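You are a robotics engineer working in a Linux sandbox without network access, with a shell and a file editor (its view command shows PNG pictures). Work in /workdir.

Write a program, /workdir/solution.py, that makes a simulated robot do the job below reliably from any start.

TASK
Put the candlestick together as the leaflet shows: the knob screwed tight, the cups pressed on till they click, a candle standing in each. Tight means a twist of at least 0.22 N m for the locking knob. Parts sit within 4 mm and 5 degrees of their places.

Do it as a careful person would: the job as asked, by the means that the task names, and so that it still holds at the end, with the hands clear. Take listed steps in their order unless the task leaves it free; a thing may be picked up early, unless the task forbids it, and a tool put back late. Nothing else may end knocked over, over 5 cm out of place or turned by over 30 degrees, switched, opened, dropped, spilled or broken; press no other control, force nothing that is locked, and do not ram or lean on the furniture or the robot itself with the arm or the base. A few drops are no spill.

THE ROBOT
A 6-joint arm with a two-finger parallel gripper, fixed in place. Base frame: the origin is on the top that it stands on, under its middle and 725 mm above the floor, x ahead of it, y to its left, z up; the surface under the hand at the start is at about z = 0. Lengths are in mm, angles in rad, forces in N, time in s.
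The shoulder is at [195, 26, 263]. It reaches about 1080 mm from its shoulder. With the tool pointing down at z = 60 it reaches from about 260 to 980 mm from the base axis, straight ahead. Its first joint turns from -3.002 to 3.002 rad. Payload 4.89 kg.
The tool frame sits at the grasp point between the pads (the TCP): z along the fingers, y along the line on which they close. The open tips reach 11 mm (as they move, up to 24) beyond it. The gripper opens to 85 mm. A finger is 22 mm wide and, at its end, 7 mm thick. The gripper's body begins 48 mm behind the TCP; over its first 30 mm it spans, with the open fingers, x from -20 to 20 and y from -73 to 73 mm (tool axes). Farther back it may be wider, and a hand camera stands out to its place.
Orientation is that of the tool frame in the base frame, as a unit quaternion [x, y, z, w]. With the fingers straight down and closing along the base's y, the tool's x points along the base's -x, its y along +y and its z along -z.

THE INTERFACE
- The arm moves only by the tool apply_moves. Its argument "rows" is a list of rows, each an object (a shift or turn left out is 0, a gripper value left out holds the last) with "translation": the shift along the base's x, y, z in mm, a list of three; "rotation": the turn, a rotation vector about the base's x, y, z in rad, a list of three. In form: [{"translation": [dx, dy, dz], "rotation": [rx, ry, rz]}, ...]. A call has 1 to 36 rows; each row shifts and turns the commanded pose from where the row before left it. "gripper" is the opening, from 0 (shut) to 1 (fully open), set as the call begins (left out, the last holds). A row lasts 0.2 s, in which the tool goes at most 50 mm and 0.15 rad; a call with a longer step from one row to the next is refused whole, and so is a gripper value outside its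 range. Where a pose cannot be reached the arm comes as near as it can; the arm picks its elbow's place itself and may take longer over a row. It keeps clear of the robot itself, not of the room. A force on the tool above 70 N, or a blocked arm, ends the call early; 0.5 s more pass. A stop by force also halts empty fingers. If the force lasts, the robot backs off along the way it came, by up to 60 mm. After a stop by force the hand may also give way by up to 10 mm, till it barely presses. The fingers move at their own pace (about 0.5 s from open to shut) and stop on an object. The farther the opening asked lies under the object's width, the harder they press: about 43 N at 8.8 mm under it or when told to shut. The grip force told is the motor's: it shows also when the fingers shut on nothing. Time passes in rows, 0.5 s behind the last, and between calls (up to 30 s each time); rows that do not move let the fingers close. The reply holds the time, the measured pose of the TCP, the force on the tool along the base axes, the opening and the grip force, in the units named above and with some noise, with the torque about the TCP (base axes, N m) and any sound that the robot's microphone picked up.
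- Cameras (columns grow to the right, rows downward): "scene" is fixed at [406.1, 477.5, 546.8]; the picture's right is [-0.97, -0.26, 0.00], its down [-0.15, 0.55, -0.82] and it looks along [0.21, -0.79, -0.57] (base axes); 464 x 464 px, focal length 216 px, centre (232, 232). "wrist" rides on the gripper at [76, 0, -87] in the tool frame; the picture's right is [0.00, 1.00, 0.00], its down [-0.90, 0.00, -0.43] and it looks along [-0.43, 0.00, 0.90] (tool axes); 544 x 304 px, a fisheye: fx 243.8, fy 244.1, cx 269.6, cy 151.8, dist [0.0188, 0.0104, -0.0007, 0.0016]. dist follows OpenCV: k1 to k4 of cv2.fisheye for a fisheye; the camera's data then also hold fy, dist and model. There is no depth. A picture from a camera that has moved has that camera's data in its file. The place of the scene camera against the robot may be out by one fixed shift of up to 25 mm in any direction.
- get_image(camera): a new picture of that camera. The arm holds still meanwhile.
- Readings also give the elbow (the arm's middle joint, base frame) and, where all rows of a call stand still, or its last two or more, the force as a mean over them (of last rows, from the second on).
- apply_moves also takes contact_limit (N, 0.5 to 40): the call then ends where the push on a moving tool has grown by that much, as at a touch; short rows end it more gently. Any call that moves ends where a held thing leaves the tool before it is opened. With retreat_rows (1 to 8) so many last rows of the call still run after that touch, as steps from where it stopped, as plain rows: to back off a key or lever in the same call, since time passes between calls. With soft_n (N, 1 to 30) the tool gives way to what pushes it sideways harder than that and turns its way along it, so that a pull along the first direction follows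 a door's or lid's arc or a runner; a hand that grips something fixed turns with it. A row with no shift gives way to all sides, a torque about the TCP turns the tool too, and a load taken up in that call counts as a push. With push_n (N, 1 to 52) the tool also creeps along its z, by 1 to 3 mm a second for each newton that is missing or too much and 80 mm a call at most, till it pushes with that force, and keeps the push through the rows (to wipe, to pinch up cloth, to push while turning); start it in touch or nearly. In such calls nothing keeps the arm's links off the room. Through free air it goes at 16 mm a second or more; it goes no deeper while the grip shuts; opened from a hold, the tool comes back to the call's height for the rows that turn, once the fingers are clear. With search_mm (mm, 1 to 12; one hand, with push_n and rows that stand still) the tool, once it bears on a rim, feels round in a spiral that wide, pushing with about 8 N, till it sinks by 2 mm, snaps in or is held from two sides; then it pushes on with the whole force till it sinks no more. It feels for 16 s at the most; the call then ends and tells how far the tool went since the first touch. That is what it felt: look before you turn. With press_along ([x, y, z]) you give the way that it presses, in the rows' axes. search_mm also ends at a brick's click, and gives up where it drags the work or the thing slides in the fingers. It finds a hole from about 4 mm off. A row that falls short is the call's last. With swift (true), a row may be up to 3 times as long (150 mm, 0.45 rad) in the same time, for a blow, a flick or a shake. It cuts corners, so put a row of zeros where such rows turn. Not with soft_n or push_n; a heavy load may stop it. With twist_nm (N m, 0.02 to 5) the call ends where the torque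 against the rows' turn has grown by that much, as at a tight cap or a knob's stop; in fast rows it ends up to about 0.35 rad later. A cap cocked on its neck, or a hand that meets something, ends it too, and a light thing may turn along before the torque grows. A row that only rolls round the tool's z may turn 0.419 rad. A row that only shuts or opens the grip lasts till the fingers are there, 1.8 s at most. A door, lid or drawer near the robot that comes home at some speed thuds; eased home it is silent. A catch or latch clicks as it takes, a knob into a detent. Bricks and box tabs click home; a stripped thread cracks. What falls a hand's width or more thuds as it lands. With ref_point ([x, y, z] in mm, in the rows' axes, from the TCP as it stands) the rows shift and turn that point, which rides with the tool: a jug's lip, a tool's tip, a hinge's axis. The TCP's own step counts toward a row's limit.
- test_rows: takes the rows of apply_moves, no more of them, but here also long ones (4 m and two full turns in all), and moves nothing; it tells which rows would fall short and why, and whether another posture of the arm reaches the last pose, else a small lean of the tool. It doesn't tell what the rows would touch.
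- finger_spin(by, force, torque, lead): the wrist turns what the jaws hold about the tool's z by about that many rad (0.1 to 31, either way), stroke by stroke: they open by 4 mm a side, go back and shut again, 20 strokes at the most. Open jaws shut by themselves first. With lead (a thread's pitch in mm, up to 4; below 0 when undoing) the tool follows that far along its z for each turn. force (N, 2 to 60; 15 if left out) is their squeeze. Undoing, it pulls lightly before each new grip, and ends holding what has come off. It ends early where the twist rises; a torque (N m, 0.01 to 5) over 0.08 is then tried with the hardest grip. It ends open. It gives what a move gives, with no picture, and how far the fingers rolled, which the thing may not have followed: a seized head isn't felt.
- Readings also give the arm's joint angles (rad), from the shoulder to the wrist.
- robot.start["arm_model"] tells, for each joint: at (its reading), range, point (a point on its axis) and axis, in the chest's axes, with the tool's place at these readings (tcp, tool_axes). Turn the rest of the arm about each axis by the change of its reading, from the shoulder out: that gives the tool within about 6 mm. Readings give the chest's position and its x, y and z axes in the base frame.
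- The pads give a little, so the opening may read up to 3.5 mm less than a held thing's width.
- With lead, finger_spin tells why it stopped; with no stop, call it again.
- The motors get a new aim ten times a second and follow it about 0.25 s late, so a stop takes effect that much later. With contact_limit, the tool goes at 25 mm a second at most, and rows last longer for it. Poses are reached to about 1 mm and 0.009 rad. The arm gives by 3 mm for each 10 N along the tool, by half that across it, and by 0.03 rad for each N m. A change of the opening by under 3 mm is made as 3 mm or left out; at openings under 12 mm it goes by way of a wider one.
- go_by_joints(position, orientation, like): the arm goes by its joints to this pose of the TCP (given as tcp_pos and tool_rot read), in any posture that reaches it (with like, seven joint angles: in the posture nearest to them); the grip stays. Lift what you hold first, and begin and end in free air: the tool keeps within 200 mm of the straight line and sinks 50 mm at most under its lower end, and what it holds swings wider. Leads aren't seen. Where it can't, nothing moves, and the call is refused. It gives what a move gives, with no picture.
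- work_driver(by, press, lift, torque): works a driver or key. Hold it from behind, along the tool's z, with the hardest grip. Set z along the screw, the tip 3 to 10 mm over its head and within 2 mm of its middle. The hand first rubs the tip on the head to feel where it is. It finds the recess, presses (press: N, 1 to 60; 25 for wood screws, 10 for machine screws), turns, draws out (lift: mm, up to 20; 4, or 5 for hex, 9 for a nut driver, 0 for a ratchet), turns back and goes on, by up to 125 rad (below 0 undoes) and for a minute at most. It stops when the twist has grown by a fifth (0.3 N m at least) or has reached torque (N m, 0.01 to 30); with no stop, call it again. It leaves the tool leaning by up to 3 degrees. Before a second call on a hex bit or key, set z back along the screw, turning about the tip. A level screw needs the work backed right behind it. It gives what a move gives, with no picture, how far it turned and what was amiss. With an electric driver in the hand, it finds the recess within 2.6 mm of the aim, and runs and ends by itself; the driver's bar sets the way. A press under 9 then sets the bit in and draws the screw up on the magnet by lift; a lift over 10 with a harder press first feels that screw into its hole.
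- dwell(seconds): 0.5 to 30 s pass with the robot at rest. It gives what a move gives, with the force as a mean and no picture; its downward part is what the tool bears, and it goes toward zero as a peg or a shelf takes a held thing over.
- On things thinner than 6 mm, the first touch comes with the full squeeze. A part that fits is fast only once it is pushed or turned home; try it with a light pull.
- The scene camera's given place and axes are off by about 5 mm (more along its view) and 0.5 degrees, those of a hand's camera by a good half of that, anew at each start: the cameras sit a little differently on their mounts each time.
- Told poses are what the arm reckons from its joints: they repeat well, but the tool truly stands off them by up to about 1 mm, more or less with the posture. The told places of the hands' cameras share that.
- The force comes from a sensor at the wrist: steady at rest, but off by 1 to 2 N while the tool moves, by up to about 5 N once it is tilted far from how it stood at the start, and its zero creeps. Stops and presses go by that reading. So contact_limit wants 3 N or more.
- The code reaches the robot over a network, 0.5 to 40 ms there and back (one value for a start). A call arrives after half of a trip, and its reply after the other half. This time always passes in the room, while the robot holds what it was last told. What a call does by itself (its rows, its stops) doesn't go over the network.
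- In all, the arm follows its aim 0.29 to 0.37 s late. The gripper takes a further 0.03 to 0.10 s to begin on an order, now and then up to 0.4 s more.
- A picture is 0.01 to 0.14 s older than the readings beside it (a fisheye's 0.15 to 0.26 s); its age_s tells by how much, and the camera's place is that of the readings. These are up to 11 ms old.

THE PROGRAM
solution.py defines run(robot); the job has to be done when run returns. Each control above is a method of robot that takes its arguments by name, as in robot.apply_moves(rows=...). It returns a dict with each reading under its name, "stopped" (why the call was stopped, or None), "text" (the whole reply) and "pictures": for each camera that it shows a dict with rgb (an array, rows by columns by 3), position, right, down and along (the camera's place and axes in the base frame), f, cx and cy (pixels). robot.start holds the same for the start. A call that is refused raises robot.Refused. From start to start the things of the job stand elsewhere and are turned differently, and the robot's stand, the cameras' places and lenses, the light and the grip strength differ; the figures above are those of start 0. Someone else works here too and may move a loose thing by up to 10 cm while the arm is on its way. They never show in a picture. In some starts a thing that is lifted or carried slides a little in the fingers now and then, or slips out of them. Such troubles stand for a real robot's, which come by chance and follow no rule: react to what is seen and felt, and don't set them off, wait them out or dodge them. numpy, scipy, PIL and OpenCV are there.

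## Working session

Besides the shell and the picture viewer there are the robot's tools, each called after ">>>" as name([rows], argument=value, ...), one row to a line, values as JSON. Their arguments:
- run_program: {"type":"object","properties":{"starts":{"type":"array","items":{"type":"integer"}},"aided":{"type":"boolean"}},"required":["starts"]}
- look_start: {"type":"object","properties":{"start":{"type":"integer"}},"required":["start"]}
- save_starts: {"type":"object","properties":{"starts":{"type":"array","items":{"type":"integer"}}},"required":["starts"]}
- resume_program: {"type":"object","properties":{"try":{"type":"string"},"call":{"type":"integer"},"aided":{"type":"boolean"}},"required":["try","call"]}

Start 0 reads:
time: 0.0
tcp_pos: [282.7, -442.7, 318.0]
tool_rot: [0.0, 1.0, -0.001, 0.0]
force: [0.0, 0.0, 0.0]
torque: [0.0, 0.0, 0.0]
grip_width: 85.2
grip_force: 0.1
joint angles: [-1.379, 0.016, 0.0, 1.888, 1.904, 1.571, -1.379]
elbow: [68.2, -4.9, 688.0]
chest position: [-0.0, 0.0, 263.0]
chest axes: [[1.0, 0.0004, 0.0], [-0.0004, 1.0, 0.0], [0.0, 0.0, 1.0]]
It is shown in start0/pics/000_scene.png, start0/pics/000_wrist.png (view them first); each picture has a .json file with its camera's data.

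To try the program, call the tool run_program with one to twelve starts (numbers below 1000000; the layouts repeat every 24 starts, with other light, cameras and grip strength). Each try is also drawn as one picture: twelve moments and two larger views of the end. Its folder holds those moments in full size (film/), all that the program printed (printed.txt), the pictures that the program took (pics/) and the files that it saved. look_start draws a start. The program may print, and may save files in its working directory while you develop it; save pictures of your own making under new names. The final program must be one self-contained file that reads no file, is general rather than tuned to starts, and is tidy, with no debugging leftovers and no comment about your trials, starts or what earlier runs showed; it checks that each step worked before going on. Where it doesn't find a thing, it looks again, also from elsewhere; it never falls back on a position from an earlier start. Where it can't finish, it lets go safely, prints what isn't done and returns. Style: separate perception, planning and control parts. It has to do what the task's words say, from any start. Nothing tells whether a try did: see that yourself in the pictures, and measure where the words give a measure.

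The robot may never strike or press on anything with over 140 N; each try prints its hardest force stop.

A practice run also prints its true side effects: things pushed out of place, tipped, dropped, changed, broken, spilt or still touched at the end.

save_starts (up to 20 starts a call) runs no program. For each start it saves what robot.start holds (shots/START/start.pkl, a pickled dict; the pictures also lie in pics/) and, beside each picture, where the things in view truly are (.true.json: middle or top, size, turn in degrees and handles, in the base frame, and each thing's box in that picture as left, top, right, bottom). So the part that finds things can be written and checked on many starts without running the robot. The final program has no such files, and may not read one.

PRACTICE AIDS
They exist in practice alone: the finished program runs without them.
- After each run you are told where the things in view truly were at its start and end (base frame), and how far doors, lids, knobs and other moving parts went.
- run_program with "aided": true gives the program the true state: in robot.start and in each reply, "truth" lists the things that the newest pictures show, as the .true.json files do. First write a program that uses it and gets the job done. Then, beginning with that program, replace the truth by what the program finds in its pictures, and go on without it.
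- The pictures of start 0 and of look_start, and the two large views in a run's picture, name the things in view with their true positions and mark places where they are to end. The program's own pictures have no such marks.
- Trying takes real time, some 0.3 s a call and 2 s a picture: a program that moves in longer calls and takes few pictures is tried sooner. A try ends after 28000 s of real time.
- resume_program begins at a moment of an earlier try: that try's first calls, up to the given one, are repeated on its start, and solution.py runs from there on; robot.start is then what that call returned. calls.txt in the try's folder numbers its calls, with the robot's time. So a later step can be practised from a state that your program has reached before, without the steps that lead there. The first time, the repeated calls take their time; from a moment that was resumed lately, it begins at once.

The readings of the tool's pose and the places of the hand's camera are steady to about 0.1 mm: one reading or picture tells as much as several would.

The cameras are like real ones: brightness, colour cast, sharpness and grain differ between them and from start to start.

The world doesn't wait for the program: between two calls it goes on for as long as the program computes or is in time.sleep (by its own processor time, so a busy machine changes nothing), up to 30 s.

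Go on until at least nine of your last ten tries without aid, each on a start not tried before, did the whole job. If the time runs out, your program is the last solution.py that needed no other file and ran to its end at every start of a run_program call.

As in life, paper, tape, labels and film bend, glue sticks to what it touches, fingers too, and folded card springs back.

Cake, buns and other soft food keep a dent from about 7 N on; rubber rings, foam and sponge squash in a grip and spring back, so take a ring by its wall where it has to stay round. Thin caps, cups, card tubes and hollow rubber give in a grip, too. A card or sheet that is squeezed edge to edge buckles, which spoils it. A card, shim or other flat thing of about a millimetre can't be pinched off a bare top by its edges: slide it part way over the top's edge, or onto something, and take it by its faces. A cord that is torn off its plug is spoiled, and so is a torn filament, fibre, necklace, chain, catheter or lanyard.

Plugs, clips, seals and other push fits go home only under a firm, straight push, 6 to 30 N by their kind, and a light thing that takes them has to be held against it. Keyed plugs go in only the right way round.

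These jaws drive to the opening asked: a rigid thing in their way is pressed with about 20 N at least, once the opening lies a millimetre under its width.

```bash
cd /workdir; ls -laR . | head -50; cat start0/pics/*.json; nproc; free -g; python3 -c "import cv2, scipy, numpy; print(cv2.__version__, scipy.__version__, numpy.__version__)"
```

```text
.:
total 16
drwxr-xr-x  4 agent agent 4096 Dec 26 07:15 .
drwxr-xr-x 22 root  root  4096 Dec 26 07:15 ..
drwxr-xr-x  2 agent agent 4096 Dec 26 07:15 pics
drwxr-xr-x  3 agent agent 4096 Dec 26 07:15 start0

./pics:
total 8
drwxr-xr-x 2 agent agent 4096 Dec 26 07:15 .
drwxr-xr-x 4 agent agent 4096 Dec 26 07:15 ..

./start0:
total 12
drwxr-xr-x 3 agent agent 4096 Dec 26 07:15 .
drwxr-xr-x 4 agent agent 4096 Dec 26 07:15 ..
drwxr-xr-x 2 agent agent 4096 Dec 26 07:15 pics

./start0/pics:
total 608
drwxr-xr-x 2 agent agent   4096 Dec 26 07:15 .
drwxr-xr-x 3 agent agent   4096 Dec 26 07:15 ..
-rw-r--r-- 1 agent agent    194 Jan  1  1970 000_scene.json
-rw-r--r-- 1 agent agent 336998 Jan  1  1970 000_scene.png
-rw-r--r-- 1 agent agent    270 Jan  1  1970 000_wrist.json
-rw-r--r-- 1 agent agent 264081 Jan  1  1970 000_wrist.png
{"position": [406.1, 477.5, 546.8], "right": [-0.9653, -0.261, 0.0], "down": [-0.1498, 0.554, -0.8189], "along": [0.2137, -0.7906, -0.5739], "f": 216.3, "cx": 232.0, "cy": 232.0, "age_s": 0.014}{"position": [206.2, -442.2, 404.0], "right": [0.0007, 1.0, -0.0017], "down": [0.9026, 0.0001, 0.4307], "along": [0.4307, -0.0018, -0.9025], "f": 243.8, "cx": 269.6, "cy": 151.8, "fy": 244.1, "dist": [0.0188, 0.0104, -0.0007, 0.0016], "model": "fisheye", "age_s": 0.168}2
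               total        used        free      shared  buff/cache   available
Mem:               3           0           3           0           0           3
Swap:              0           0           0
4.12.0 1.16.1 2.3.5
```

View /workdir/start0/pics/000_scene.png

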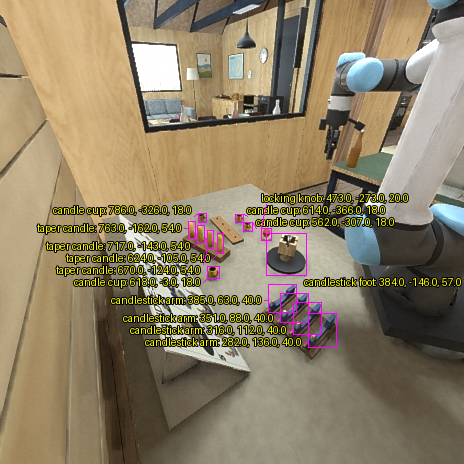

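View /workdir/start0/pics/000_wrist.png

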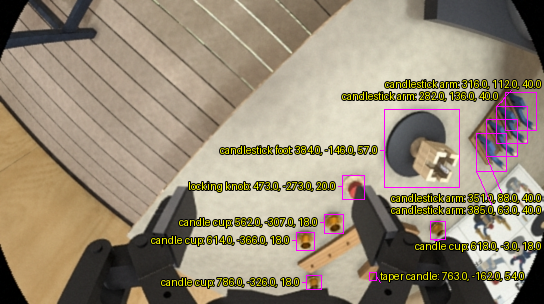

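>>> save_starts(starts=[0,1,2,3,4,5,6,7,8,9,10,11])

```text
shots/0: start.pkl, pics/000_scene.true.json, pics/000_wrist.true.json
shots/1: start.pkl, pics/000_scene.true.json, pics/000_wrist.true.json
shots/2: start.pkl, pics/000_scene.true.json, pics/000_wrist.true.json
shots/3: start.pkl, pics/000_scene.true.json, pics/000_wrist.true.json
shots/4: start.pkl, pics/000_scene.true.json, pics/000_wrist.true.json
shots/5: start.pkl, pics/000_scene.true.json, pics/000_wrist.true.json
shots/6: start.pkl, pics/000_scene.true.json, pics/000_wrist.true.json
shots/7: start.pkl, pics/000_scene.true.json, pics/000_wrist.true.json
shots/8: start.pkl, pics/000_scene.true.json, pics/000_wrist.true.json
shots/9: start.pkl, pics/000_scene.true.json, pics/000_wrist.true.json
shots/10: start.pkl, pics/000_scene.true.json, pics/000_wrist.true.json
shots/11: start.pkl, pics/000_scene.true.json, pics/000_wrist.true.json
```

>>> look_start(start=1)

```text
time: 0.0
tcp_pos: [351.4, -270.0, 320.4]
tool_rot: [0.0, 1.0, 0.0, 0.0]
force: [0.0, 0.0, 0.0]
torque: [0.0, 0.0, 0.0]
grip_width: 85.1
grip_force: 0.1
joint angles: [-1.093, -0.241, 0.0, 2.105, 1.864, 1.571, -1.091]
elbow: [19.2, 93.1, 676.0]
chest position: [-0.0, 0.1, 263.1]
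chest axes: [[1.0, 0.0004, 0.0], [-0.0004, 1.0, 0.0], [0.0, 0.0, 1.0]]
pictures: runs/002_start1/pics/000_scene.png, runs/002_start1/pics/000_wrist.png
```

>>> save_starts(starts=[12,13,14,15,16,17,18,19,20,21,22,23])

```text
shots/12: start.pkl, pics/000_scene.true.json, pics/000_wrist.true.json
shots/13: start.pkl, pics/000_scene.true.json, pics/000_wrist.true.json
shots/14: start.pkl, pics/000_scene.true.json, pics/000_wrist.true.json
shots/15: start.pkl, pics/000_scene.true.json, pics/000_wrist.true.json
shots/16: start.pkl, pics/000_scene.true.json, pics/000_wrist.true.json
shots/17: start.pkl, pics/000_scene.true.json, pics/000_wrist.true.json
shots/18: start.pkl, pics/000_scene.true.json, pics/000_wrist.true.json
shots/19: start.pkl, pics/000_scene.true.json, pics/000_wrist.true.json
shots/20: start.pkl, pics/000_scene.true.json, pics/000_wrist.true.json
shots/21: start.pkl, pics/000_scene.true.json, pics/000_wrist.true.json
shots/22: start.pkl, pics/000_scene.true.json, pics/000_wrist.true.json
shots/23: start.pkl, pics/000_scene.true.json, pics/000_wrist.true.json
```

```bash
cd /workdir; ls shots/0 shots/0/pics; cat shots/0/pics/000_scene.true.json; python3 -c "
import pickle
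d=pickle.load(open('shots/0/start.pkl','rb'))
for k,v in d.items():
    if k!='pictures': print(k,v)
print({k:list(v.keys()) for k,v in d['pictures'].items()})
"
```

```text
shots/0:
pics
start.pkl

shots/0/pics:
000_scene.json
000_scene.png
000_scene.true.json
000_wrist.json
000_wrist.png
000_wrist.true.json
{"time_s": 0.0, "things": [{"name": "candlestick foot", "centre": [384.0, -146.0, 57.0], "size": [144.0, 144.0, 115.0], "yaw": 83.0, "tilt": 0, "foot_top_z": [0.0, 115.0], "box": [266, 233, 306, 275]}, {"name": "candlestick arm", "centre": [282.0, 136.0, 40.0], "size": [109.0, 10.0, 56.0], "yaw": 55.0, "tilt": 0, "foot_top_z": [12.0, 68.0], "box": [308, 313, 336, 347]}, {"name": "taper candle", "centre": [624.0, -105.0, 54.0], "size": [20.0, 20.0, 96.0], "yaw": -22.0, "tilt": 0, "foot_top_z": [6.0, 102.0], "box": [217, 233, 223, 253]}, {"name": "candlestick arm", "centre": [316.0, 112.0, 40.0], "size": [109.0, 10.0, 56.0], "yaw": 55.0, "tilt": 0, "foot_top_z": [12.0, 68.0], "box": [293, 302, 321, 334]}, {"name": "taper candle", "centre": [670.0, -124.0, 54.0], "size": [20.0, 20.0, 96.0], "yaw": -22.0, "tilt": 0, "foot_top_z": [6.0, 102.0], "box": [207, 230, 213, 248]}, {"name": "candlestick arm", "centre": [351.0, 88.0, 40.0], "size": [109.0, 10.0, 56.0], "yaw": 55.0, "tilt": 0, "foot_top_z": [12.0, 68.0], "box": [280, 293, 308, 322]}, {"name": "taper candle", "centre": [717.0, -143.0, 54.0], "size": [20.0, 20.0, 96.0], "yaw": -22.0, "tilt": 0, "foot_top_z": [6.0, 102.0], "box": [197, 225, 204, 243]}, {"name": "candlestick arm", "centre": [385.0, 63.0, 40.0], "size": [109.0, 10.0, 56.0], "yaw": 55.0, "tilt": 0, "foot_top_z": [12.0, 68.0], "box": [268, 284, 296, 312]}, {"name": "taper candle", "centre": [763.0, -162.0, 54.0], "size": [20.0, 20.0, 96.0], "yaw": -22.0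, "tilt": 0, "foot_top_z": [6.0, 102.0], "box": [188, 221, 195, 238]}, {"name": "candle cup", "centre": [618.0, -3.0, 18.0], "size": [40.0, 40.0, 35.0], "yaw": 161.0, "tilt": 0, "foot_top_z": [0.0, 35.0], "box": [207, 266, 219, 278]}, {"name": "candle cup", "centre": [562.0, -307.0, 18.0], "size": [40.0, 40.0, 35.0], "yaw": -136.0, "tilt": 0, "foot_top_z": [0.0, 35.0], "box": [243, 222, 252, 231]}, {"name": "candle cup", "centre": [786.0, -326.0, 18.0], "size": [40.0, 40.0, 35.0], "yaw": -59.0, "tilt": 0, "foot_top_z": [0.0, 35.0], "box": [198, 213, 206, 222]}, {"name": "candle cup", "centre": [614.0, -366.0, 18.0], "size": [40.0, 40.0, 35.0], "yaw": 138.0, "tilt": 0, "foot_top_z": [0.0, 35.0], "box": [235, 214, 243, 222]}, {"name": "locking knob", "centre": [473.0, -273.0, 20.0], "size": [46.0, 46.0, 39.0], "yaw": 139.0, "tilt": 0, "foot_top_z": [0.0, 39.0], "box": [261, 228, 271, 240]}]}stopped None
text time: 0.0
tcp_pos: [282.7, -442.7, 318.0]
tool_rot: [0.0, 1.0, -0.001, 0.0]
force: [0.0, 0.0, 0.0]
torque: [0.0, 0.0, 0.0]
grip_width: 85.2
grip_force: 0.1
joint angles: [-1.379, 0.016, 0.0, 1.888, 1.904, 1.571, -1.379]
elbow: [68.2, -4.9, 688.0]
chest position: [-0.0, 0.0, 263.0]
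chest axes: [[1.0, 0.0004, 0.0], [-0.0004, 1.0, 0.0], [0.0, 0.0, 1.0]]
time 0.0
tcp_pos [282.7, -442.7, 318.0]
tool_rot [0.0, 1.0, -0.001, 0.0]
force [0.0, 0.0, 0.0]
torque [0.0, 0.0, 0.0]
grip_width 85.2
grip_force 0.1
joint angles [-1.379, 0.016, 0.0, 1.888, 1.904, 1.571, -1.379]
elbow [68.2, -4.9, 688.0]
chest position [-0.0, 0.0, 263.0]
chest axes [[1.0, 0.0004, 0.0], [-0.0004, 1.0, 0.0], [0.0, 0.0, 1.0]]
arm_model {'at': [-1.37916, 0.01518, 0.0, 1.8888, 1.90485, 1.57115, -1.37881], 'range': [[-2.96706, 2.96706], [-1.65806, 1.95477], [0.0, 0.0], [0.03491, 2.86234], [-1.15192, 4.76475], [-2.96706, 2.96706], [-3.05433, 3.05433]], 'point': [[60.0, 0.0, 0.0], [195.5, 26.3, 0.0], [195.5, 26.3, 0.0], [68.1, -5.0, 425.0], [138.7, -368.6, 296.8], [263.4, -344.5, 296.8], [282.4, -442.7, 196.9]], 'axis': [[0.0, 0.0, 1.0], [0.9817, 0.1905, 0.0], [0.0, 0.0, 0.0], [0.9817, 0.1905, 0.0], [-0.9817, -0.1905, 0.0], [-0.1905, 0.9817, -0.001], [-0.0002, -0.001, -1.0]], 'slides': [False, False, False, False, False, False, False], 'tcp': [282.4, -442.9, 54.9], 'tool_axes': [[-1.0, 0.0002, 0.0002], [0.0002, 1.0, -0.001], [-0.0002, -0.001, -1.0]]}
{'scene': ['position', 'right', 'down', 'along', 'f', 'cx', 'cy', 'age_s', 'rgb'], 'wrist': ['position', 'right', 'down', 'along', 'f', 'cx', 'cy', 'fy', 'dist', 'model', 'age_s', 'rgb']}
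```

View /workdir/runs/002_start1/pics/000_scene.png

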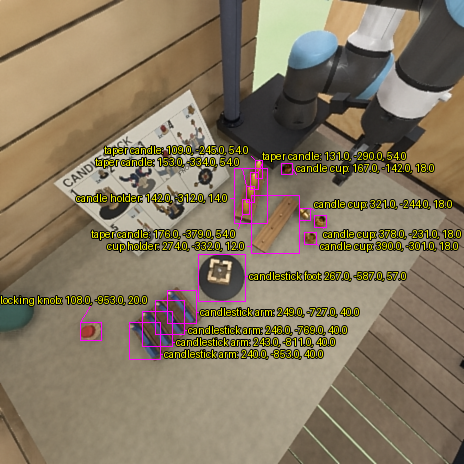

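```bash
cd /workdir; mkdir -p dev view; cat > dev/mont.py <<'E'
import cv2, numpy as np, sys
def mont(files, cols, out, scale=1, labels=None):
    ims=[cv2.imread(f) if isinstance(f,str) else f for f in files]
    ims=[cv2.resize(i,None,fx=scale,fy=scale,interpolation=cv2.INTER_CUBIC) for i in ims]
    h=max(i.shape[0] for i in ims); w=max(i.shape[1] for i in ims)
    rows=(len(ims)+cols-1)//cols
    M=np.zeros((rows*h,cols*w,3),np.uint8)
    for k,i in enumerate(ims):
        r,c=divmod(k,cols); M[r*h:r*h+i.shape[0],c*w:c*w+i.shape[1]]=i
        if labels: cv2.putText(M,str(labels[k]),(c*w+4,r*h+16),0,0.55,(0,255,255),2)
    cv2.imwrite(out,M)
if __name__=='__main__':
    mont(sys.argv[4:],int(sys.argv[1]),sys.argv[3],float(sys.argv[2]),[f.split('/')[-1][:3] for f in sys.argv[4:]])
E
python3 -c "
import sys; sys.path.insert(0,'dev')
from mont import *
for a in (0,12):
    mont([f'shots/{i}/pics/000_scene.png' for i in range(a,a+12)],4,f'view/sc{a}.png',1,list(range(a,a+12)))
    mont([f'shots/{i}/pics/000_wrist.png' for i in range(a,a+12)],3,f'view/wr{a}.png',1,list(range(a,a+12)))
"
python3 - <<'E'
import json,pickle
for i in range(24):
    d=pickle.load(open(f'shots/{i}/start.pkl','rb'))
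    T=json.load(open(f'shots/{i}/pics/000_scene.true.json'))['things']+json.load(open(f'shots/{i}/pics/000_wrist.true.json'))['things']
    s={}
    for t in T: s[(t['name'],tuple(t['centre']))]=t
    print('---',i,d['tcp_pos'],d['tool_rot'],d['pictures']['scene']['position'],d['pictures']['scene']['f'],d['pictures']['scene']['rgb'].shape, d['chest position'])
    import collections
    by=collections.defaultdict(list)
    for k in sorted(s): by[k[0]].append(s[k])
    for n,l in by.items(): print('  ',n,l[0]['size'],l[0]['foot_top_z'],[(int(t['centre'][0]),int(t['centre'][1]),int(t['yaw']),t['tilt']) for t in l])
E
```

```text
--- 0 [282.7, -442.7, 318.0] [0.0, 1.0, -0.001, 0.0] [406.1 477.5 546.8] 216.3 (464, 464, 3) [-0.0, 0.0, 263.0]
   candle cup [40.0, 40.0, 35.0] [0.0, 35.0] [(562, -307, -136, 0), (614, -366, 138, 0), (618, -3, 161, 0), (786, -326, -59, 0)]
   candlestick arm [109.0, 10.0, 56.0] [12.0, 68.0] [(282, 136, 55, 0), (316, 112, 55, 0), (351, 88, 55, 0), (385, 63, 55, 0)]
   candlestick foot [144.0, 144.0, 115.0] [0.0, 115.0] [(384, -146, 83, 0)]
   locking knob [46.0, 46.0, 39.0] [0.0, 39.0] [(473, -273, 139, 0)]
   taper candle [20.0, 20.0, 96.0] [6.0, 102.0] [(624, -105, -22, 0), (670, -124, -22, 0), (717, -143, -22, 0), (763, -162, -22, 0)]
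--- 1 [351.4, -270.0, 320.4] [0.0, 1.0, 0.0, 0.0] [ 392.8 -642.6  696.5] 223.0 (464, 464, 3) [-0.0, 0.1, 263.1]
   candle cup [40.0, 40.0, 35.0] [0.0, 35.0] [(167, -142, -66, 0), (321, -244, -94, 107), (378, -231, 168, 0), (390, -301, -81, 0)]
   candle holder [200.0, 60.0, 28.0] [0.0, 28.0] [(142, -312, 116, 0)]
   candlestick arm [109.0, 10.0, 56.0] [12.0, 68.0] [(240, -853, 176, 0), (243, -811, 176, 0), (246, -769, 176, 0), (249, -727, 176, 0)]
   candlestick foot [144.0, 144.0, 115.0] [0.0, 115.0] [(267, -587, -55, 0)]
   cup holder [220.0, 54.0, 23.0] [0.0, 23.0] [(274, -332, 99, 0)]
   locking knob [46.0, 46.0, 39.0] [0.0, 39.0] [(108, -953, 153, 0)]
   taper candle [20.0, 20.0, 96.0] [6.0, 102.0] [(109, -245, 116, 0), (131, -290, 116, 0), (153, -334, 116, 0), (176, -379, 116, 0)]
--- 2 [398.3, -222.1, 324.9] [0.0, 1.0, 0.0, 0.002] [  67.5 -492.2  541.9] 202.5 (464, 464, 3) [-0.1, 0.1, 262.9]
   candle cup [40.0, 40.0, 35.0] [0.0, 35.0] [(168, -428, 85, 0), (298, -422, 23, 0), (453, -160, 139, 0), (578, -131, 145, 0)]
   candle holder [200.0, 60.0, 28.0] [0.0, 28.0] [(311, -326, 171, 0)]
   candlestick arm [109.0, 10.0, 56.0] [12.0, 68.0] [(731, -162, -120, 0), (768, -183, -120, 0), (804, -204, -120, 0), (841, -224, -120, 0)]
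   candlestick foot [144.0, 144.0, 115.0] [0.0, 115.0] [(530, -298, 106, 0)]
   cup holder [220.0, 54.0, 23.0] [0.0, 23.0] [(290, -215, 180, 0)]
   locking knob [46.0, 46.0, 39.0] [0.0, 39.0] [(695, -428, 2, 0)]
   taper candle [20.0, 20.0, 96.0] [6.0, 102.0] [(237, -314, 171, 0), (287, -322, 171, 0), (336, -330, 171, 0), (385, -338, 171, 0)]
--- 3 [218.3, -497.2, 271.0] [0.0, 1.0, 0.001, 0.0] [ 394.6 -497.1  535.3] 213.5 (464, 464, 3) [-0.1, 0.1, 263.0]
   candle cup [40.0, 40.0, 35.0] [0.0, 35.0] [(171, -676, -10, 0), (180, -772, -136, 0), (181, -519, 54, 0), (241, -690, 129, 0)]
   candle holder [200.0, 60.0, 28.0] [0.0, 28.0] [(373, -643, -71, 0)]
   candlestick arm [109.0, 10.0, 56.0] [12.0, 68.0] [(343, -82, 2, 0), (344, -124, 2, 0), (345, -166, 2, 0), (346, -208, 2, 0)]
   candlestick foot [144.0, 144.0, 115.0] [0.0, 115.0] [(361, -387, 145, 0)]
   cup holder [220.0, 54.0, 23.0] [0.0, 23.0] [(262, -656, -93, 0)]
   locking knob [46.0, 46.0, 39.0] [0.0, 39.0] [(202, -351, 40, 0)]
   taper candle [20.0, 20.0, 96.0] [6.0, 102.0] [(349, -573, -71, 0), (365, -620, -71, 0), (381, -667, -71, 0), (397, -714, -71, 0)]
--- 4 [413.4, -158.3, 260.5] [0.0, 1.0, 0.0, 0.001] [  60.8 -637.7  539.7] 167.7 (464, 464, 3) [-0.1, -0.0, 263.1]
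   arm holder [165.0, 120.0, 22.0] [0.0, 22.0] [(354, -75, -108, 0)]
   candle cup [40.0, 40.0, 35.0] [0.0, 35.0] [(87, -360, -96, 0), (197, -726, 78, 0), (305, -480, -90, 92), (426, -664, 67, 0)]
   candlestick arm [109.0, 10.0, 56.0] [12.0, 68.0] [(335, -135, -18, 0), (348, -95, -18, 0), (361, -55, -18, 0), (374, -16, -18, 0)]
   candlestick foot [144.0, 144.0, 115.0] [0.0, 115.0] [(290, -300, -165, 0)]
   leaflet [420.0, 193.0, 265.0] [0.0, 265.0] [(567, -375, -90, 0)]
   locking knob [46.0, 46.0, 39.0] [0.0, 39.0] [(129, -449, 153, 0)]
   taper candle [20.0, 20.0, 96.0] [6.0, 102.0] [(353, -608, -90, 0), (353, -558, -90, 0), (353, -508, -90, 0), (353, -458, -90, 0)]
--- 5 [163.2, -555.0, 364.5] [0.0, 1.0, 0.001, 0.001] [ 395.5 -644.8  695.4] 225.1 (464, 464, 3) [0.1, -0.0, 263.0]
   candle cup [40.0, 40.0, 35.0] [0.0, 35.0] [(98, -570, 159, 0), (118, -468, 109, 0), (189, -821, 64, 51), (272, -765, 21, 0)]
   candle holder [200.0, 60.0, 28.0] [0.0, 28.0] [(377, -656, -92, 0)]
   candlestick arm [109.0, 10.0, 56.0] [12.0, 68.0] [(287, -256, -6, 0), (291, -214, -6, 0), (295, -173, -6, 0), (300, -131, -6, 0)]
   candlestick foot [144.0, 144.0, 115.0] [0.0, 115.0] [(292, -449, 4, 0)]
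   cup holder [220.0, 54.0, 23.0] [0.0, 23.0] [(233, -692, -97, 0)]
   locking knob [46.0, 46.0, 39.0] [0.0, 39.0] [(330, -5, 84, 0)]
   taper candle [20.0, 20.0, 96.0] [6.0, 102.0] [(375, -731, -92, 0), (376, -681, -92, 0), (377, -631, -92, 0), (379, -581, -92, 0)]
--- 6 [474.9, -38.0, 328.3] [-0.001, 1.0, -0.001, 0.001] [231.9 630.5 706.1] 195.3 (464, 464, 3) [-0.0, 0.1, 262.9]
   candle cup [40.0, 40.0, 35.0] [0.0, 35.0] [(236, -143, 104, 0), (317, 71, 27, 108), (430, 117, 43, 0), (432, -240, 20, 0)]
   candle holder [200.0, 60.0, 28.0] [0.0, 28.0] [(416, -104, -147, 0)]
   candlestick arm [109.0, 10.0, 56.0] [12.0, 68.0] [(732, 253, -12, 0), (741, 294, -12, 0), (750, 335, -12, 0), (759, 376, -12, 0)]
   candlestick foot [144.0, 144.0, 115.0] [0.0, 115.0] [(599, 138, 34, 0)]
   leaflet [420.0, 193.0, 265.0] [0.0, 265.0] [(729, -86, -124, 0)]
   locking knob [46.0, 46.0, 39.0] [0.0, 39.0] [(477, 236, 166, 0)]
   taper candle [20.0, 20.0, 96.0] [6.0, 102.0] [(353, -144, -147, 0), (395, -117, -147, 0), (437, -90, -147, 0), (479, -63, -147, 0)]
--- 7 [600.5, -203.4, 339.8] [0.0, 1.0, 0.0, 0.0] [  65.5 -640.3  541.1] 155.5 (464, 464, 3) [-0.1, -0.1, 263.1]
   arm holder [165.0, 120.0, 22.0] [0.0, 22.0] [(344, -150, -106, 0)]
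   candle cup [40.0, 40.0, 35.0] [0.0, 35.0] [(89, -348, -89, 0), (107, -605, -88, 0), (184, -758, -23, 0), (370, -764, 83, 0)]
   candlestick arm [109.0, 10.0, 56.0] [12.0, 68.0] [(327, -211, -16, 0), (339, -170, -16, 0), (350, -130, -16, 0), (361, -89, -16, 0)]
   candlestick foot [144.0, 144.0, 115.0] [0.0, 115.0] [(327, -365, -126, 0)]
   leaflet [420.0, 193.0, 265.0] [0.0, 265.0] [(572, -339, -89, 0)]
   locking knob [46.0, 46.0, 39.0] [0.0, 39.0] [(155, -391, 66, 0)]
   taper candle [20.0, 20.0, 96.0] [6.0, 102.0] [(402, -549, -89, 0), (403, -599, -89, 0), (404, -699, -89, 0), (404, -649, -89, 0)]
--- 8 [549.2, -144.9, 323.8] [0.0, 1.0, 0.0, 0.0] [398.8 474.6 550.3] 181.0 (464, 464, 3) [-0.0, -0.1, 263.0]
   arm holder [165.0, 120.0, 22.0] [0.0, 22.0] [(802, -265, 154, 0)]
   candle cup [40.0, 40.0, 35.0] [0.0, 35.0] [(138, -258, 72, 0), (460, -181, -150, 0), (536, -156, -73, 0), (540, -410, 61, 0)]
   candlestick arm [109.0, 10.0, 56.0] [12.0, 68.0] [(745, -238, -116, 0), (783, -256, -116, 0), (821, -274, -116, 0), (859, -292, -116, 0)]
   candlestick foot [144.0, 144.0, 115.0] [0.0, 115.0] [(606, -289, -91, 0)]
   cup holder [220.0, 54.0, 23.0] [0.0, 23.0] [(290, -215, 180, 0)]
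   locking knob [46.0, 46.0, 39.0] [0.0, 39.0] [(449, -97, -125, 0)]
   taper candle [20.0, 20.0, 96.0] [6.0, 102.0] [(289, -349, 163, 0), (337, -364, 163, 0), (385, -379, 163, 0), (433, -393, 163, 0)]
--- 9 [580.8, 62.4, 319.2] [-0.001, 1.0, 0.0, 0.0] [ 403.7 -632.4  701. ] 214.4 (464, 464, 3) [0.0, 0.1, 263.0]
   candle cup [40.0, 40.0, 35.0] [0.0, 35.0] [(119, -298, -77, 0), (196, -440, -111, 0), (219, -139, 68, 0), (650, -321, -100, 0)]
   candlestick arm [109.0, 10.0, 56.0] [12.0, 68.0] [(779, -256, -125, 0), (814, -280, -125, 0), (848, -305, -125, 0), (882, -329, -125, 0)]
   candlestick foot [144.0, 144.0, 115.0] [0.0, 115.0] [(525, -45, -178, 0)]
   locking knob [46.0, 46.0, 39.0] [0.0, 39.0] [(569, -295, -156, 0)]
   taper candle [20.0, 20.0, 96.0] [6.0, 102.0] [(267, -332, 174, 0), (317, -337, 174, 0), (367, -342, 174, 0), (417, -347, 174, 0)]
--- 10 [445.6, -136.4, 344.6] [-0.001, 1.0, 0.0, 0.0] [ 232.2 -480.2  546.6] 177.6 (464, 464, 3) [-0.0, -0.0, 262.9]
   candle cup [40.0, 40.0, 35.0] [0.0, 35.0] [(557, -163, 18, 0), (624, -211, -53, 51), (719, -358, 95, 67), (751, -83, -1, 0)]
   candle holder [200.0, 60.0, 28.0] [0.0, 28.0] [(725, -185, -48, 0)]
   candlestick arm [109.0, 10.0, 56.0] [12.0, 68.0] [(348, 214, 33, 0), (371, 178, 33, 0), (394, 143, 33, 0), (416, 108, 33, 0)]
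   candlestick foot [144.0, 144.0, 115.0] [0.0, 115.0] [(310, -170, -165, 0)]
   cup holder [220.0, 54.0, 23.0] [0.0, 23.0] [(624, -272, -40, 0)]
   locking knob [46.0, 46.0, 39.0] [0.0, 39.0] [(253, 245, -78, 0)]
   taper candle [20.0, 20.0, 96.0] [6.0, 102.0] [(675, -129, -48, 0), (709, -166, -48, 0), (742, -204, -48, 0), (776, -241, -48, 0)]
--- 11 [461.0, 31.0, 285.9] [0.0, 1.0, 0.0, 0.0] [  69.4 -638.9  705.3] 195.6 (464, 464, 3) [0.3, 0.0, 262.9]
   candle cup [40.0, 40.0, 35.0] [0.0, 35.0] [(242, -414, 0, 0), (335, -105, 79, 0), (535, -155, 128, 0), (578, -386, 0, 0)]
   candlestick arm [109.0, 10.0, 56.0] [12.0, 68.0] [(696, -191, -114, 0), (734, -207, -114, 0), (773, -224, -114, 0), (811, -241, -114, 0)]
   candlestick foot [144.0, 144.0, 115.0] [0.0, 115.0] [(550, -272, -179, 0)]
   cup holder [220.0, 54.0, 23.0] [0.0, 23.0] [(290, -215, 180, 0)]
   locking knob [46.0, 46.0, 39.0] [0.0, 39.0] [(462, -42, -14, 0)]
   taper candle [20.0, 20.0, 96.0] [6.0, 102.0] [(282, -328, -170, 0), (331, -319, -170, 0), (380, -310, -170, 0), (429, -302, -170, 0)]
--- 12 [449.4, -245.0, 275.4] [-0.001, 1.0, 0.0, 0.0] [ 221.6 -639.6  696.6] 155.5 (464, 464, 3) [-0.0, 0.0, 263.0]
   candle cup [40.0, 40.0, 35.0] [0.0, 35.0] [(82, -242, 120, 0), (188, -135, 171, 0), (346, -387, -90, 0), (366, -264, 2, 0)]
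   candle holder [200.0, 60.0, 28.0] [0.0, 28.0] [(181, -298, 82, 0)]
   candlestick arm [109.0, 10.0, 56.0] [12.0, 68.0] [(212, -873, 166, 0), (222, -832, 166, 0), (232, -791, 166, 0), (242, -750, 166, 0)]
   candlestick foot [144.0, 144.0, 115.0] [0.0, 115.0] [(197, -582, 67, 0)]
   cup holder [220.0, 54.0, 23.0] [0.0, 23.0] [(286, -306, 97, 0)]
   locking knob [46.0, 46.0, 39.0] [0.0, 39.0] [(351, -464, 73, 0)]
   taper candle [20.0, 20.0, 96.0] [6.0, 102.0] [(170, -372, 82, 0), (177, -323, 82, 0), (184, -273, 82, 0), (191, -224, 82, 0)]
--- 13 [513.5, -279.3, 322.3] [0.0, 1.0, 0.0, 0.0] [221.9 477.3 705.9] 179.5 (464, 464, 3) [0.1, 0.2, 263.1]
   candle cup [40.0, 40.0, 35.0] [0.0, 35.0] [(411, -192, 155, 0), (486, -218, -100, 0), (579, -149, 92, 0), (606, -336, -52, 0)]
   candle holder [200.0, 60.0, 28.0] [0.0, 28.0] [(752, -206, -20, 0)]
   candlestick arm [109.0, 10.0, 56.0] [12.0, 68.0] [(276, 201, 19, 0), (290, 161, 19, 0), (304, 121, 19, 0), (317, 81, 19, 0)]
   candlestick foot [144.0, 144.0, 115.0] [0.0, 115.0] [(533, -2, -56, 0)]
   cup holder [220.0, 54.0, 23.0] [0.0, 23.0] [(646, -269, -42, 0)]
   locking knob [46.0, 46.0, 39.0] [0.0, 39.0] [(456, 199, -121, 0)]
   taper candle [20.0, 20.0, 96.0] [6.0, 102.0] [(681, -180, -20, 0), (728, -197, -20, 0), (775, -214, -20, 0), (822, -232, -20, 0)]
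--- 14 [85.9, -453.1, 307.7] [0.001, 1.0, -0.001, 0.0] [ 388.4 -639.   539.4] 173.6 (464, 464, 3) [0.1, -0.0, 263.3]
   candle cup [40.0, 40.0, 35.0] [0.0, 35.0] [(132, -705, 72, 0), (182, -818, 32, 0), (196, -549, -101, 0), (248, -820, -9, 0)]
   candle holder [200.0, 60.0, 28.0] [0.0, 28.0] [(345, -578, -104, 0)]
   candlestick arm [109.0, 10.0, 56.0] [12.0, 68.0] [(329, -262, -11, 0), (337, -221, -11, 0), (345, -180, -11, 0), (354, -139, -11, 0)]
   candlestick foot [144.0, 144.0, 115.0] [0.0, 115.0] [(150, -425, -81, 0)]
   cup holder [220.0, 54.0, 23.0] [0.0, 23.0] [(213, -656, -87, 0)]
   locking knob [46.0, 46.0, 39.0] [0.0, 39.0] [(204, -298, 102, 0)]
   taper candle [20.0, 20.0, 96.0] [6.0, 102.0] [(327, -651, -104, 0), (339, -602, -104, 0), (351, -554, -104, 0), (363, -505, -104, 0)]
--- 15 [435.0, -51.8, 301.4] [0.0, 1.0, 0.0, 0.0] [ 226.6 -634.2  700.3] 185.9 (464, 464, 3) [-0.0, -0.1, 263.2]
   candle cup [40.0, 40.0, 35.0] [0.0, 35.0] [(92, -450, -45, 0), (253, -188, -62, 0), (382, -351, -43, 0), (420, -193, -80, 0)]
   candlestick arm [109.0, 10.0, 56.0] [12.0, 68.0] [(731, -283, -110, 0), (770, -298, -110, 0), (810, -312, -110, 0), (849, -327, -110, 0)]
   candlestick foot [144.0, 144.0, 115.0] [0.0, 115.0] [(554, -349, -9, 0)]
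   cup holder [220.0, 54.0, 23.0] [0.0, 23.0] [(240, -265, 180, 0)]
   locking knob [46.0, 46.0, 39.0] [0.0, 39.0] [(536, -182, -163, 0)]
   taper candle [20.0, 20.0, 96.0] [6.0, 102.0] [(108, -344, 178, 0), (158, -346, 178, 0), (208, -348, 178, 0), (258, -350, 178, 0)]
--- 16 [387.7, -199.6, 326.8] [0.0, 1.0, 0.0, 0.0] [  61.4 -492.4  698. ] 228.8 (464, 464, 3) [0.3, 0.0, 263.2]
   arm holder [165.0, 120.0, 22.0] [0.0, 22.0] [(416, -57, -87, 0)]
   candle cup [40.0, 40.0, 35.0] [0.0, 35.0] [(149, -557, -159, 0), (214, -419, -96, 0), (226, -722, 171, 0), (446, -400, 3, 0)]
   candlestick arm [109.0, 10.0, 56.0] [12.0, 68.0] [(413, 6, 3, 0), (415, -36, 3, 0), (417, -78, 3, 0), (419, -120, 3, 0)]
   candlestick foot [144.0, 144.0, 115.0] [0.0, 115.0] [(312, -255, -90, 0)]
   leaflet [420.0, 193.0, 265.0] [0.0, 265.0] [(616, -288, -93, 0)]
   locking knob [46.0, 46.0, 39.0] [0.0, 39.0] [(154, -250, -155, 0)]
   taper candle [20.0, 20.0, 96.0] [6.0, 102.0] [(367, -616, -106, 0), (380, -568, -106, 0), (394, -520, -106, 0), (407, -472, -106, 0)]
--- 17 [410.8, -470.9, 332.1] [0.002, 1.0, 0.001, 0.0] [  66.7 -496.4  540.1] 164.9 (464, 464, 3) [-0.0, -0.1, 262.9]
   candle cup [40.0, 40.0, 35.0] [0.0, 35.0] [(76, -531, -32, 0), (112, -741, -21, 0), (242, -517, 28, 0), (416, -588, 109, 0)]
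   candle holder [200.0, 60.0, 28.0] [0.0, 28.0] [(314, -685, -100, 0)]
   candlestick arm [109.0, 10.0, 56.0] [12.0, 68.0] [(264, -234, -35, 0), (289, -200, -35, 0), (313, -165, -35, 0), (337, -131, -35, 0)]
   candlestick foot [144.0, 144.0, 115.0] [0.0, 115.0] [(220, -399, -87, 0)]
   leaflet [420.0, 193.0, 265.0] [0.0, 265.0] [(544, -281, -82, 0)]
   locking knob [46.0, 46.0, 39.0] [0.0, 39.0] [(40, -459, -91, 0)]
   taper candle [20.0, 20.0, 96.0] [6.0, 102.0] [(300, -759, -100, 0), (310, -709, -100, 0), (319, -660, -100, 0), (328, -611, -100, 0)]
--- 18 [474.7, -232.5, 320.3] [0.0, 1.0, 0.0, 0.0] [ 403.9 -635.3  698.9] 239.7 (464, 464, 3) [0.0, -0.1, 263.0]
   candle cup [40.0, 40.0, 35.0] [0.0, 35.0] [(244, -473, -86, 0), (255, -323, -32, 0), (380, -454, 177, 0), (384, -225, -151, 0)]
   candle holder [200.0, 60.0, 28.0] [0.0, 28.0] [(240, -395, 180, 0)]
   candlestick arm [109.0, 10.0, 56.0] [12.0, 68.0] [(689, -430, -70, 0), (728, -416, -70, 0), (768, -401, -70, 0), (807, -386, -70, 0)]
   candlestick foot [144.0, 144.0, 115.0] [0.0, 115.0] [(521, -259, 75, 0)]
   cup holder [220.0, 54.0, 23.0] [0.0, 23.0] [(240, -265, 180, 0)]
   locking knob [46.0, 46.0, 39.0] [0.0, 39.0] [(519, -402, 80, 0)]
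   taper candle [20.0, 20.0, 96.0] [6.0, 102.0] [(165, -395, 180, 0), (215, -395, 180, 0), (265, -395, 180, 0), (315, -395, 180, 0)]
--- 19 [335.6, -304.2, 312.9] [0.0, 1.0, 0.0, 0.0] [ 401.9 -632.8  700.4] 213.3 (464, 464, 3) [-0.0, -0.1, 262.8]
   candle cup [40.0, 40.0, 35.0] [0.0, 35.0] [(112, -281, 82, 0), (176, -206, -11, 0), (457, -397, -103, 0), (512, -136, -74, 0)]
   candle holder [200.0, 60.0, 28.0] [0.0, 28.0] [(282, -369, -161, 0)]
   candlestick arm [109.0, 10.0, 56.0] [12.0, 68.0] [(764, -219, -52, 0), (797, -193, -52, 0), (830, -167, -52, 0), (863, -141, -52, 0)]
   candlestick foot [144.0, 144.0, 115.0] [0.0, 115.0] [(532, -257, 82, 0)]
   cup holder [220.0, 54.0, 23.0] [0.0, 23.0] [(300, -228, -168, 0)]
   locking knob [46.0, 46.0, 39.0] [0.0, 39.0] [(504, -68, -166, 0)]
   taper candle [20.0, 20.0, 96.0] [6.0, 102.0] [(211, -394, -161, 0), (258, -377, -161, 0), (306, -361, -161, 0), (353, -345, -161, 0)]
--- 20 [299.1, -536.4, 355.2] [0.001, 1.0, 0.0, 0.001] [ 400.5 -495.1  695. ] 228.5 (464, 464, 3) [-0.0, 0.0, 262.9]
   candle cup [40.0, 40.0, 35.0] [0.0, 35.0] [(145, -277, 70, 0), (146, -361, -136, 0), (462, -297, -120, 0), (525, -303, -78, 0)]
   candle holder [200.0, 60.0, 28.0] [0.0, 28.0] [(314, -353, 163, 0)]
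   candlestick arm [109.0, 10.0, 56.0] [12.0, 68.0] [(750, -178, -102, 0), (791, -186, -102, 0), (832, -195, -102, 0), (873, -203, -102, 0)]
   candlestick foot [144.0, 144.0, 115.0] [0.0, 115.0] [(605, -97, 108, 0)]
   leaflet [420.0, 193.0, 265.0] [0.0, 265.0] [(540, -553, 175, 0)]
   locking knob [46.0, 46.0, 39.0] [0.0, 39.0] [(539, -233, -105, 0)]
   taper candle [20.0, 20.0, 96.0] [6.0, 102.0] [(243, -332, 163, 0), (290, -346, 163, 0), (338, -361, 163, 0), (386, -375, 163, 0)]
--- 21 [-34.2, -559.9, 284.9] [0.003, 1.0, 0.002, 0.0] [  58.2 -499.7  695.7] 213.5 (464, 464, 3) [0.1, -0.1, 263.1]
   candle cup [40.0, 40.0, 35.0] [0.0, 35.0] [(125, -299, 176, 0), (177, -480, -73, 0), (461, -740, 85, 0), (491, -656, 138, 0)]
   candlestick arm [109.0, 10.0, 56.0] [12.0, 68.0] [(341, -12, 17, 0), (353, -52, 17, 0), (365, -93, 17, 0), (377, -133, 17, 0)]
   candlestick foot [144.0, 144.0, 115.0] [0.0, 115.0] [(347, -346, -176, 0)]
   cup holder [220.0, 54.0, 23.0] [0.0, 23.0] [(174, -589, -97, 0)]
   locking knob [46.0, 46.0, 39.0] [0.0, 39.0] [(207, -196, 111, 0)]
   taper candle [20.0, 20.0, 96.0] [6.0, 102.0] [(342, -548, -82, 0), (350, -598, -82, 0), (357, -647, -82, 0), (364, -696, -82, 0)]
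--- 22 [221.9, -454.4, 362.6] [-0.001, 1.0, 0.0, 0.001] [ 401.6 -630.8  702. ] 240.4 (464, 464, 3) [0.1, 0.0, 263.1]
   candle cup [40.0, 40.0, 35.0] [0.0, 35.0] [(119, -261, 88, 0), (299, -119, 155, 0), (372, -157, 15, 0), (439, -357, -141, 0)]
   candle holder [200.0, 60.0, 28.0] [0.0, 28.0] [(286, -384, 164, 0)]
   candlestick arm [109.0, 10.0, 56.0] [12.0, 68.0] [(747, -364, -93, 0), (789, -366, -93, 0), (831, -368, -93, 0), (873, -371, -93, 0)]
   candlestick foot [144.0, 144.0, 115.0] [0.0, 115.0] [(617, -121, -19, 0)]
   cup holder [220.0, 54.0, 23.0] [0.0, 23.0] [(290, -215, 180, 0)]
   locking knob [46.0, 46.0, 39.0] [0.0, 39.0] [(577, -363, -3, 0)]
   taper candle [20.0, 20.0, 96.0] [6.0, 102.0] [(214, -364, 164, 0), (262, -377, 164, 0), (310, -391, 164, 0), (358, -404, 164, 0)]
--- 23 [471.3, -303.8, 316.2] [0.0, 1.0, 0.0, 0.0] [  65.  -503.4  699. ] 177.1 (464, 464, 3) [-0.1, -0.0, 262.9]
   arm holder [165.0, 120.0, 22.0] [0.0, 22.0] [(400, -179, -119, 0)]
   candle cup [40.0, 40.0, 35.0] [0.0, 35.0] [(177, -728, -32, 0), (197, -558, 85, 0), (198, -636, 106, 0), (435, -852, -76, 0)]
   candlestick arm [109.0, 10.0, 56.0] [12.0, 68.0] [(370, -235, -29, 0), (390, -198, -29, 0), (411, -161, -29, 0), (432, -125, -29, 0)]
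   candlestick foot [144.0, 144.0, 115.0] [0.0, 115.0] [(265, -399, 178, 0)]
   leaflet [420.0, 193.0, 265.0] [0.0, 265.0] [(569, -518, -83, 0)]
   locking knob [46.0, 46.0, 39.0] [0.0, 39.0] [(299, -521, -14, 0)]
   taper candle [20.0, 20.0, 96.0] [6.0, 102.0] [(386, -757, -92, 0), (387, -707, -92, 0), (389, -657, -92, 0), (391, -607, -92, 0)]
```

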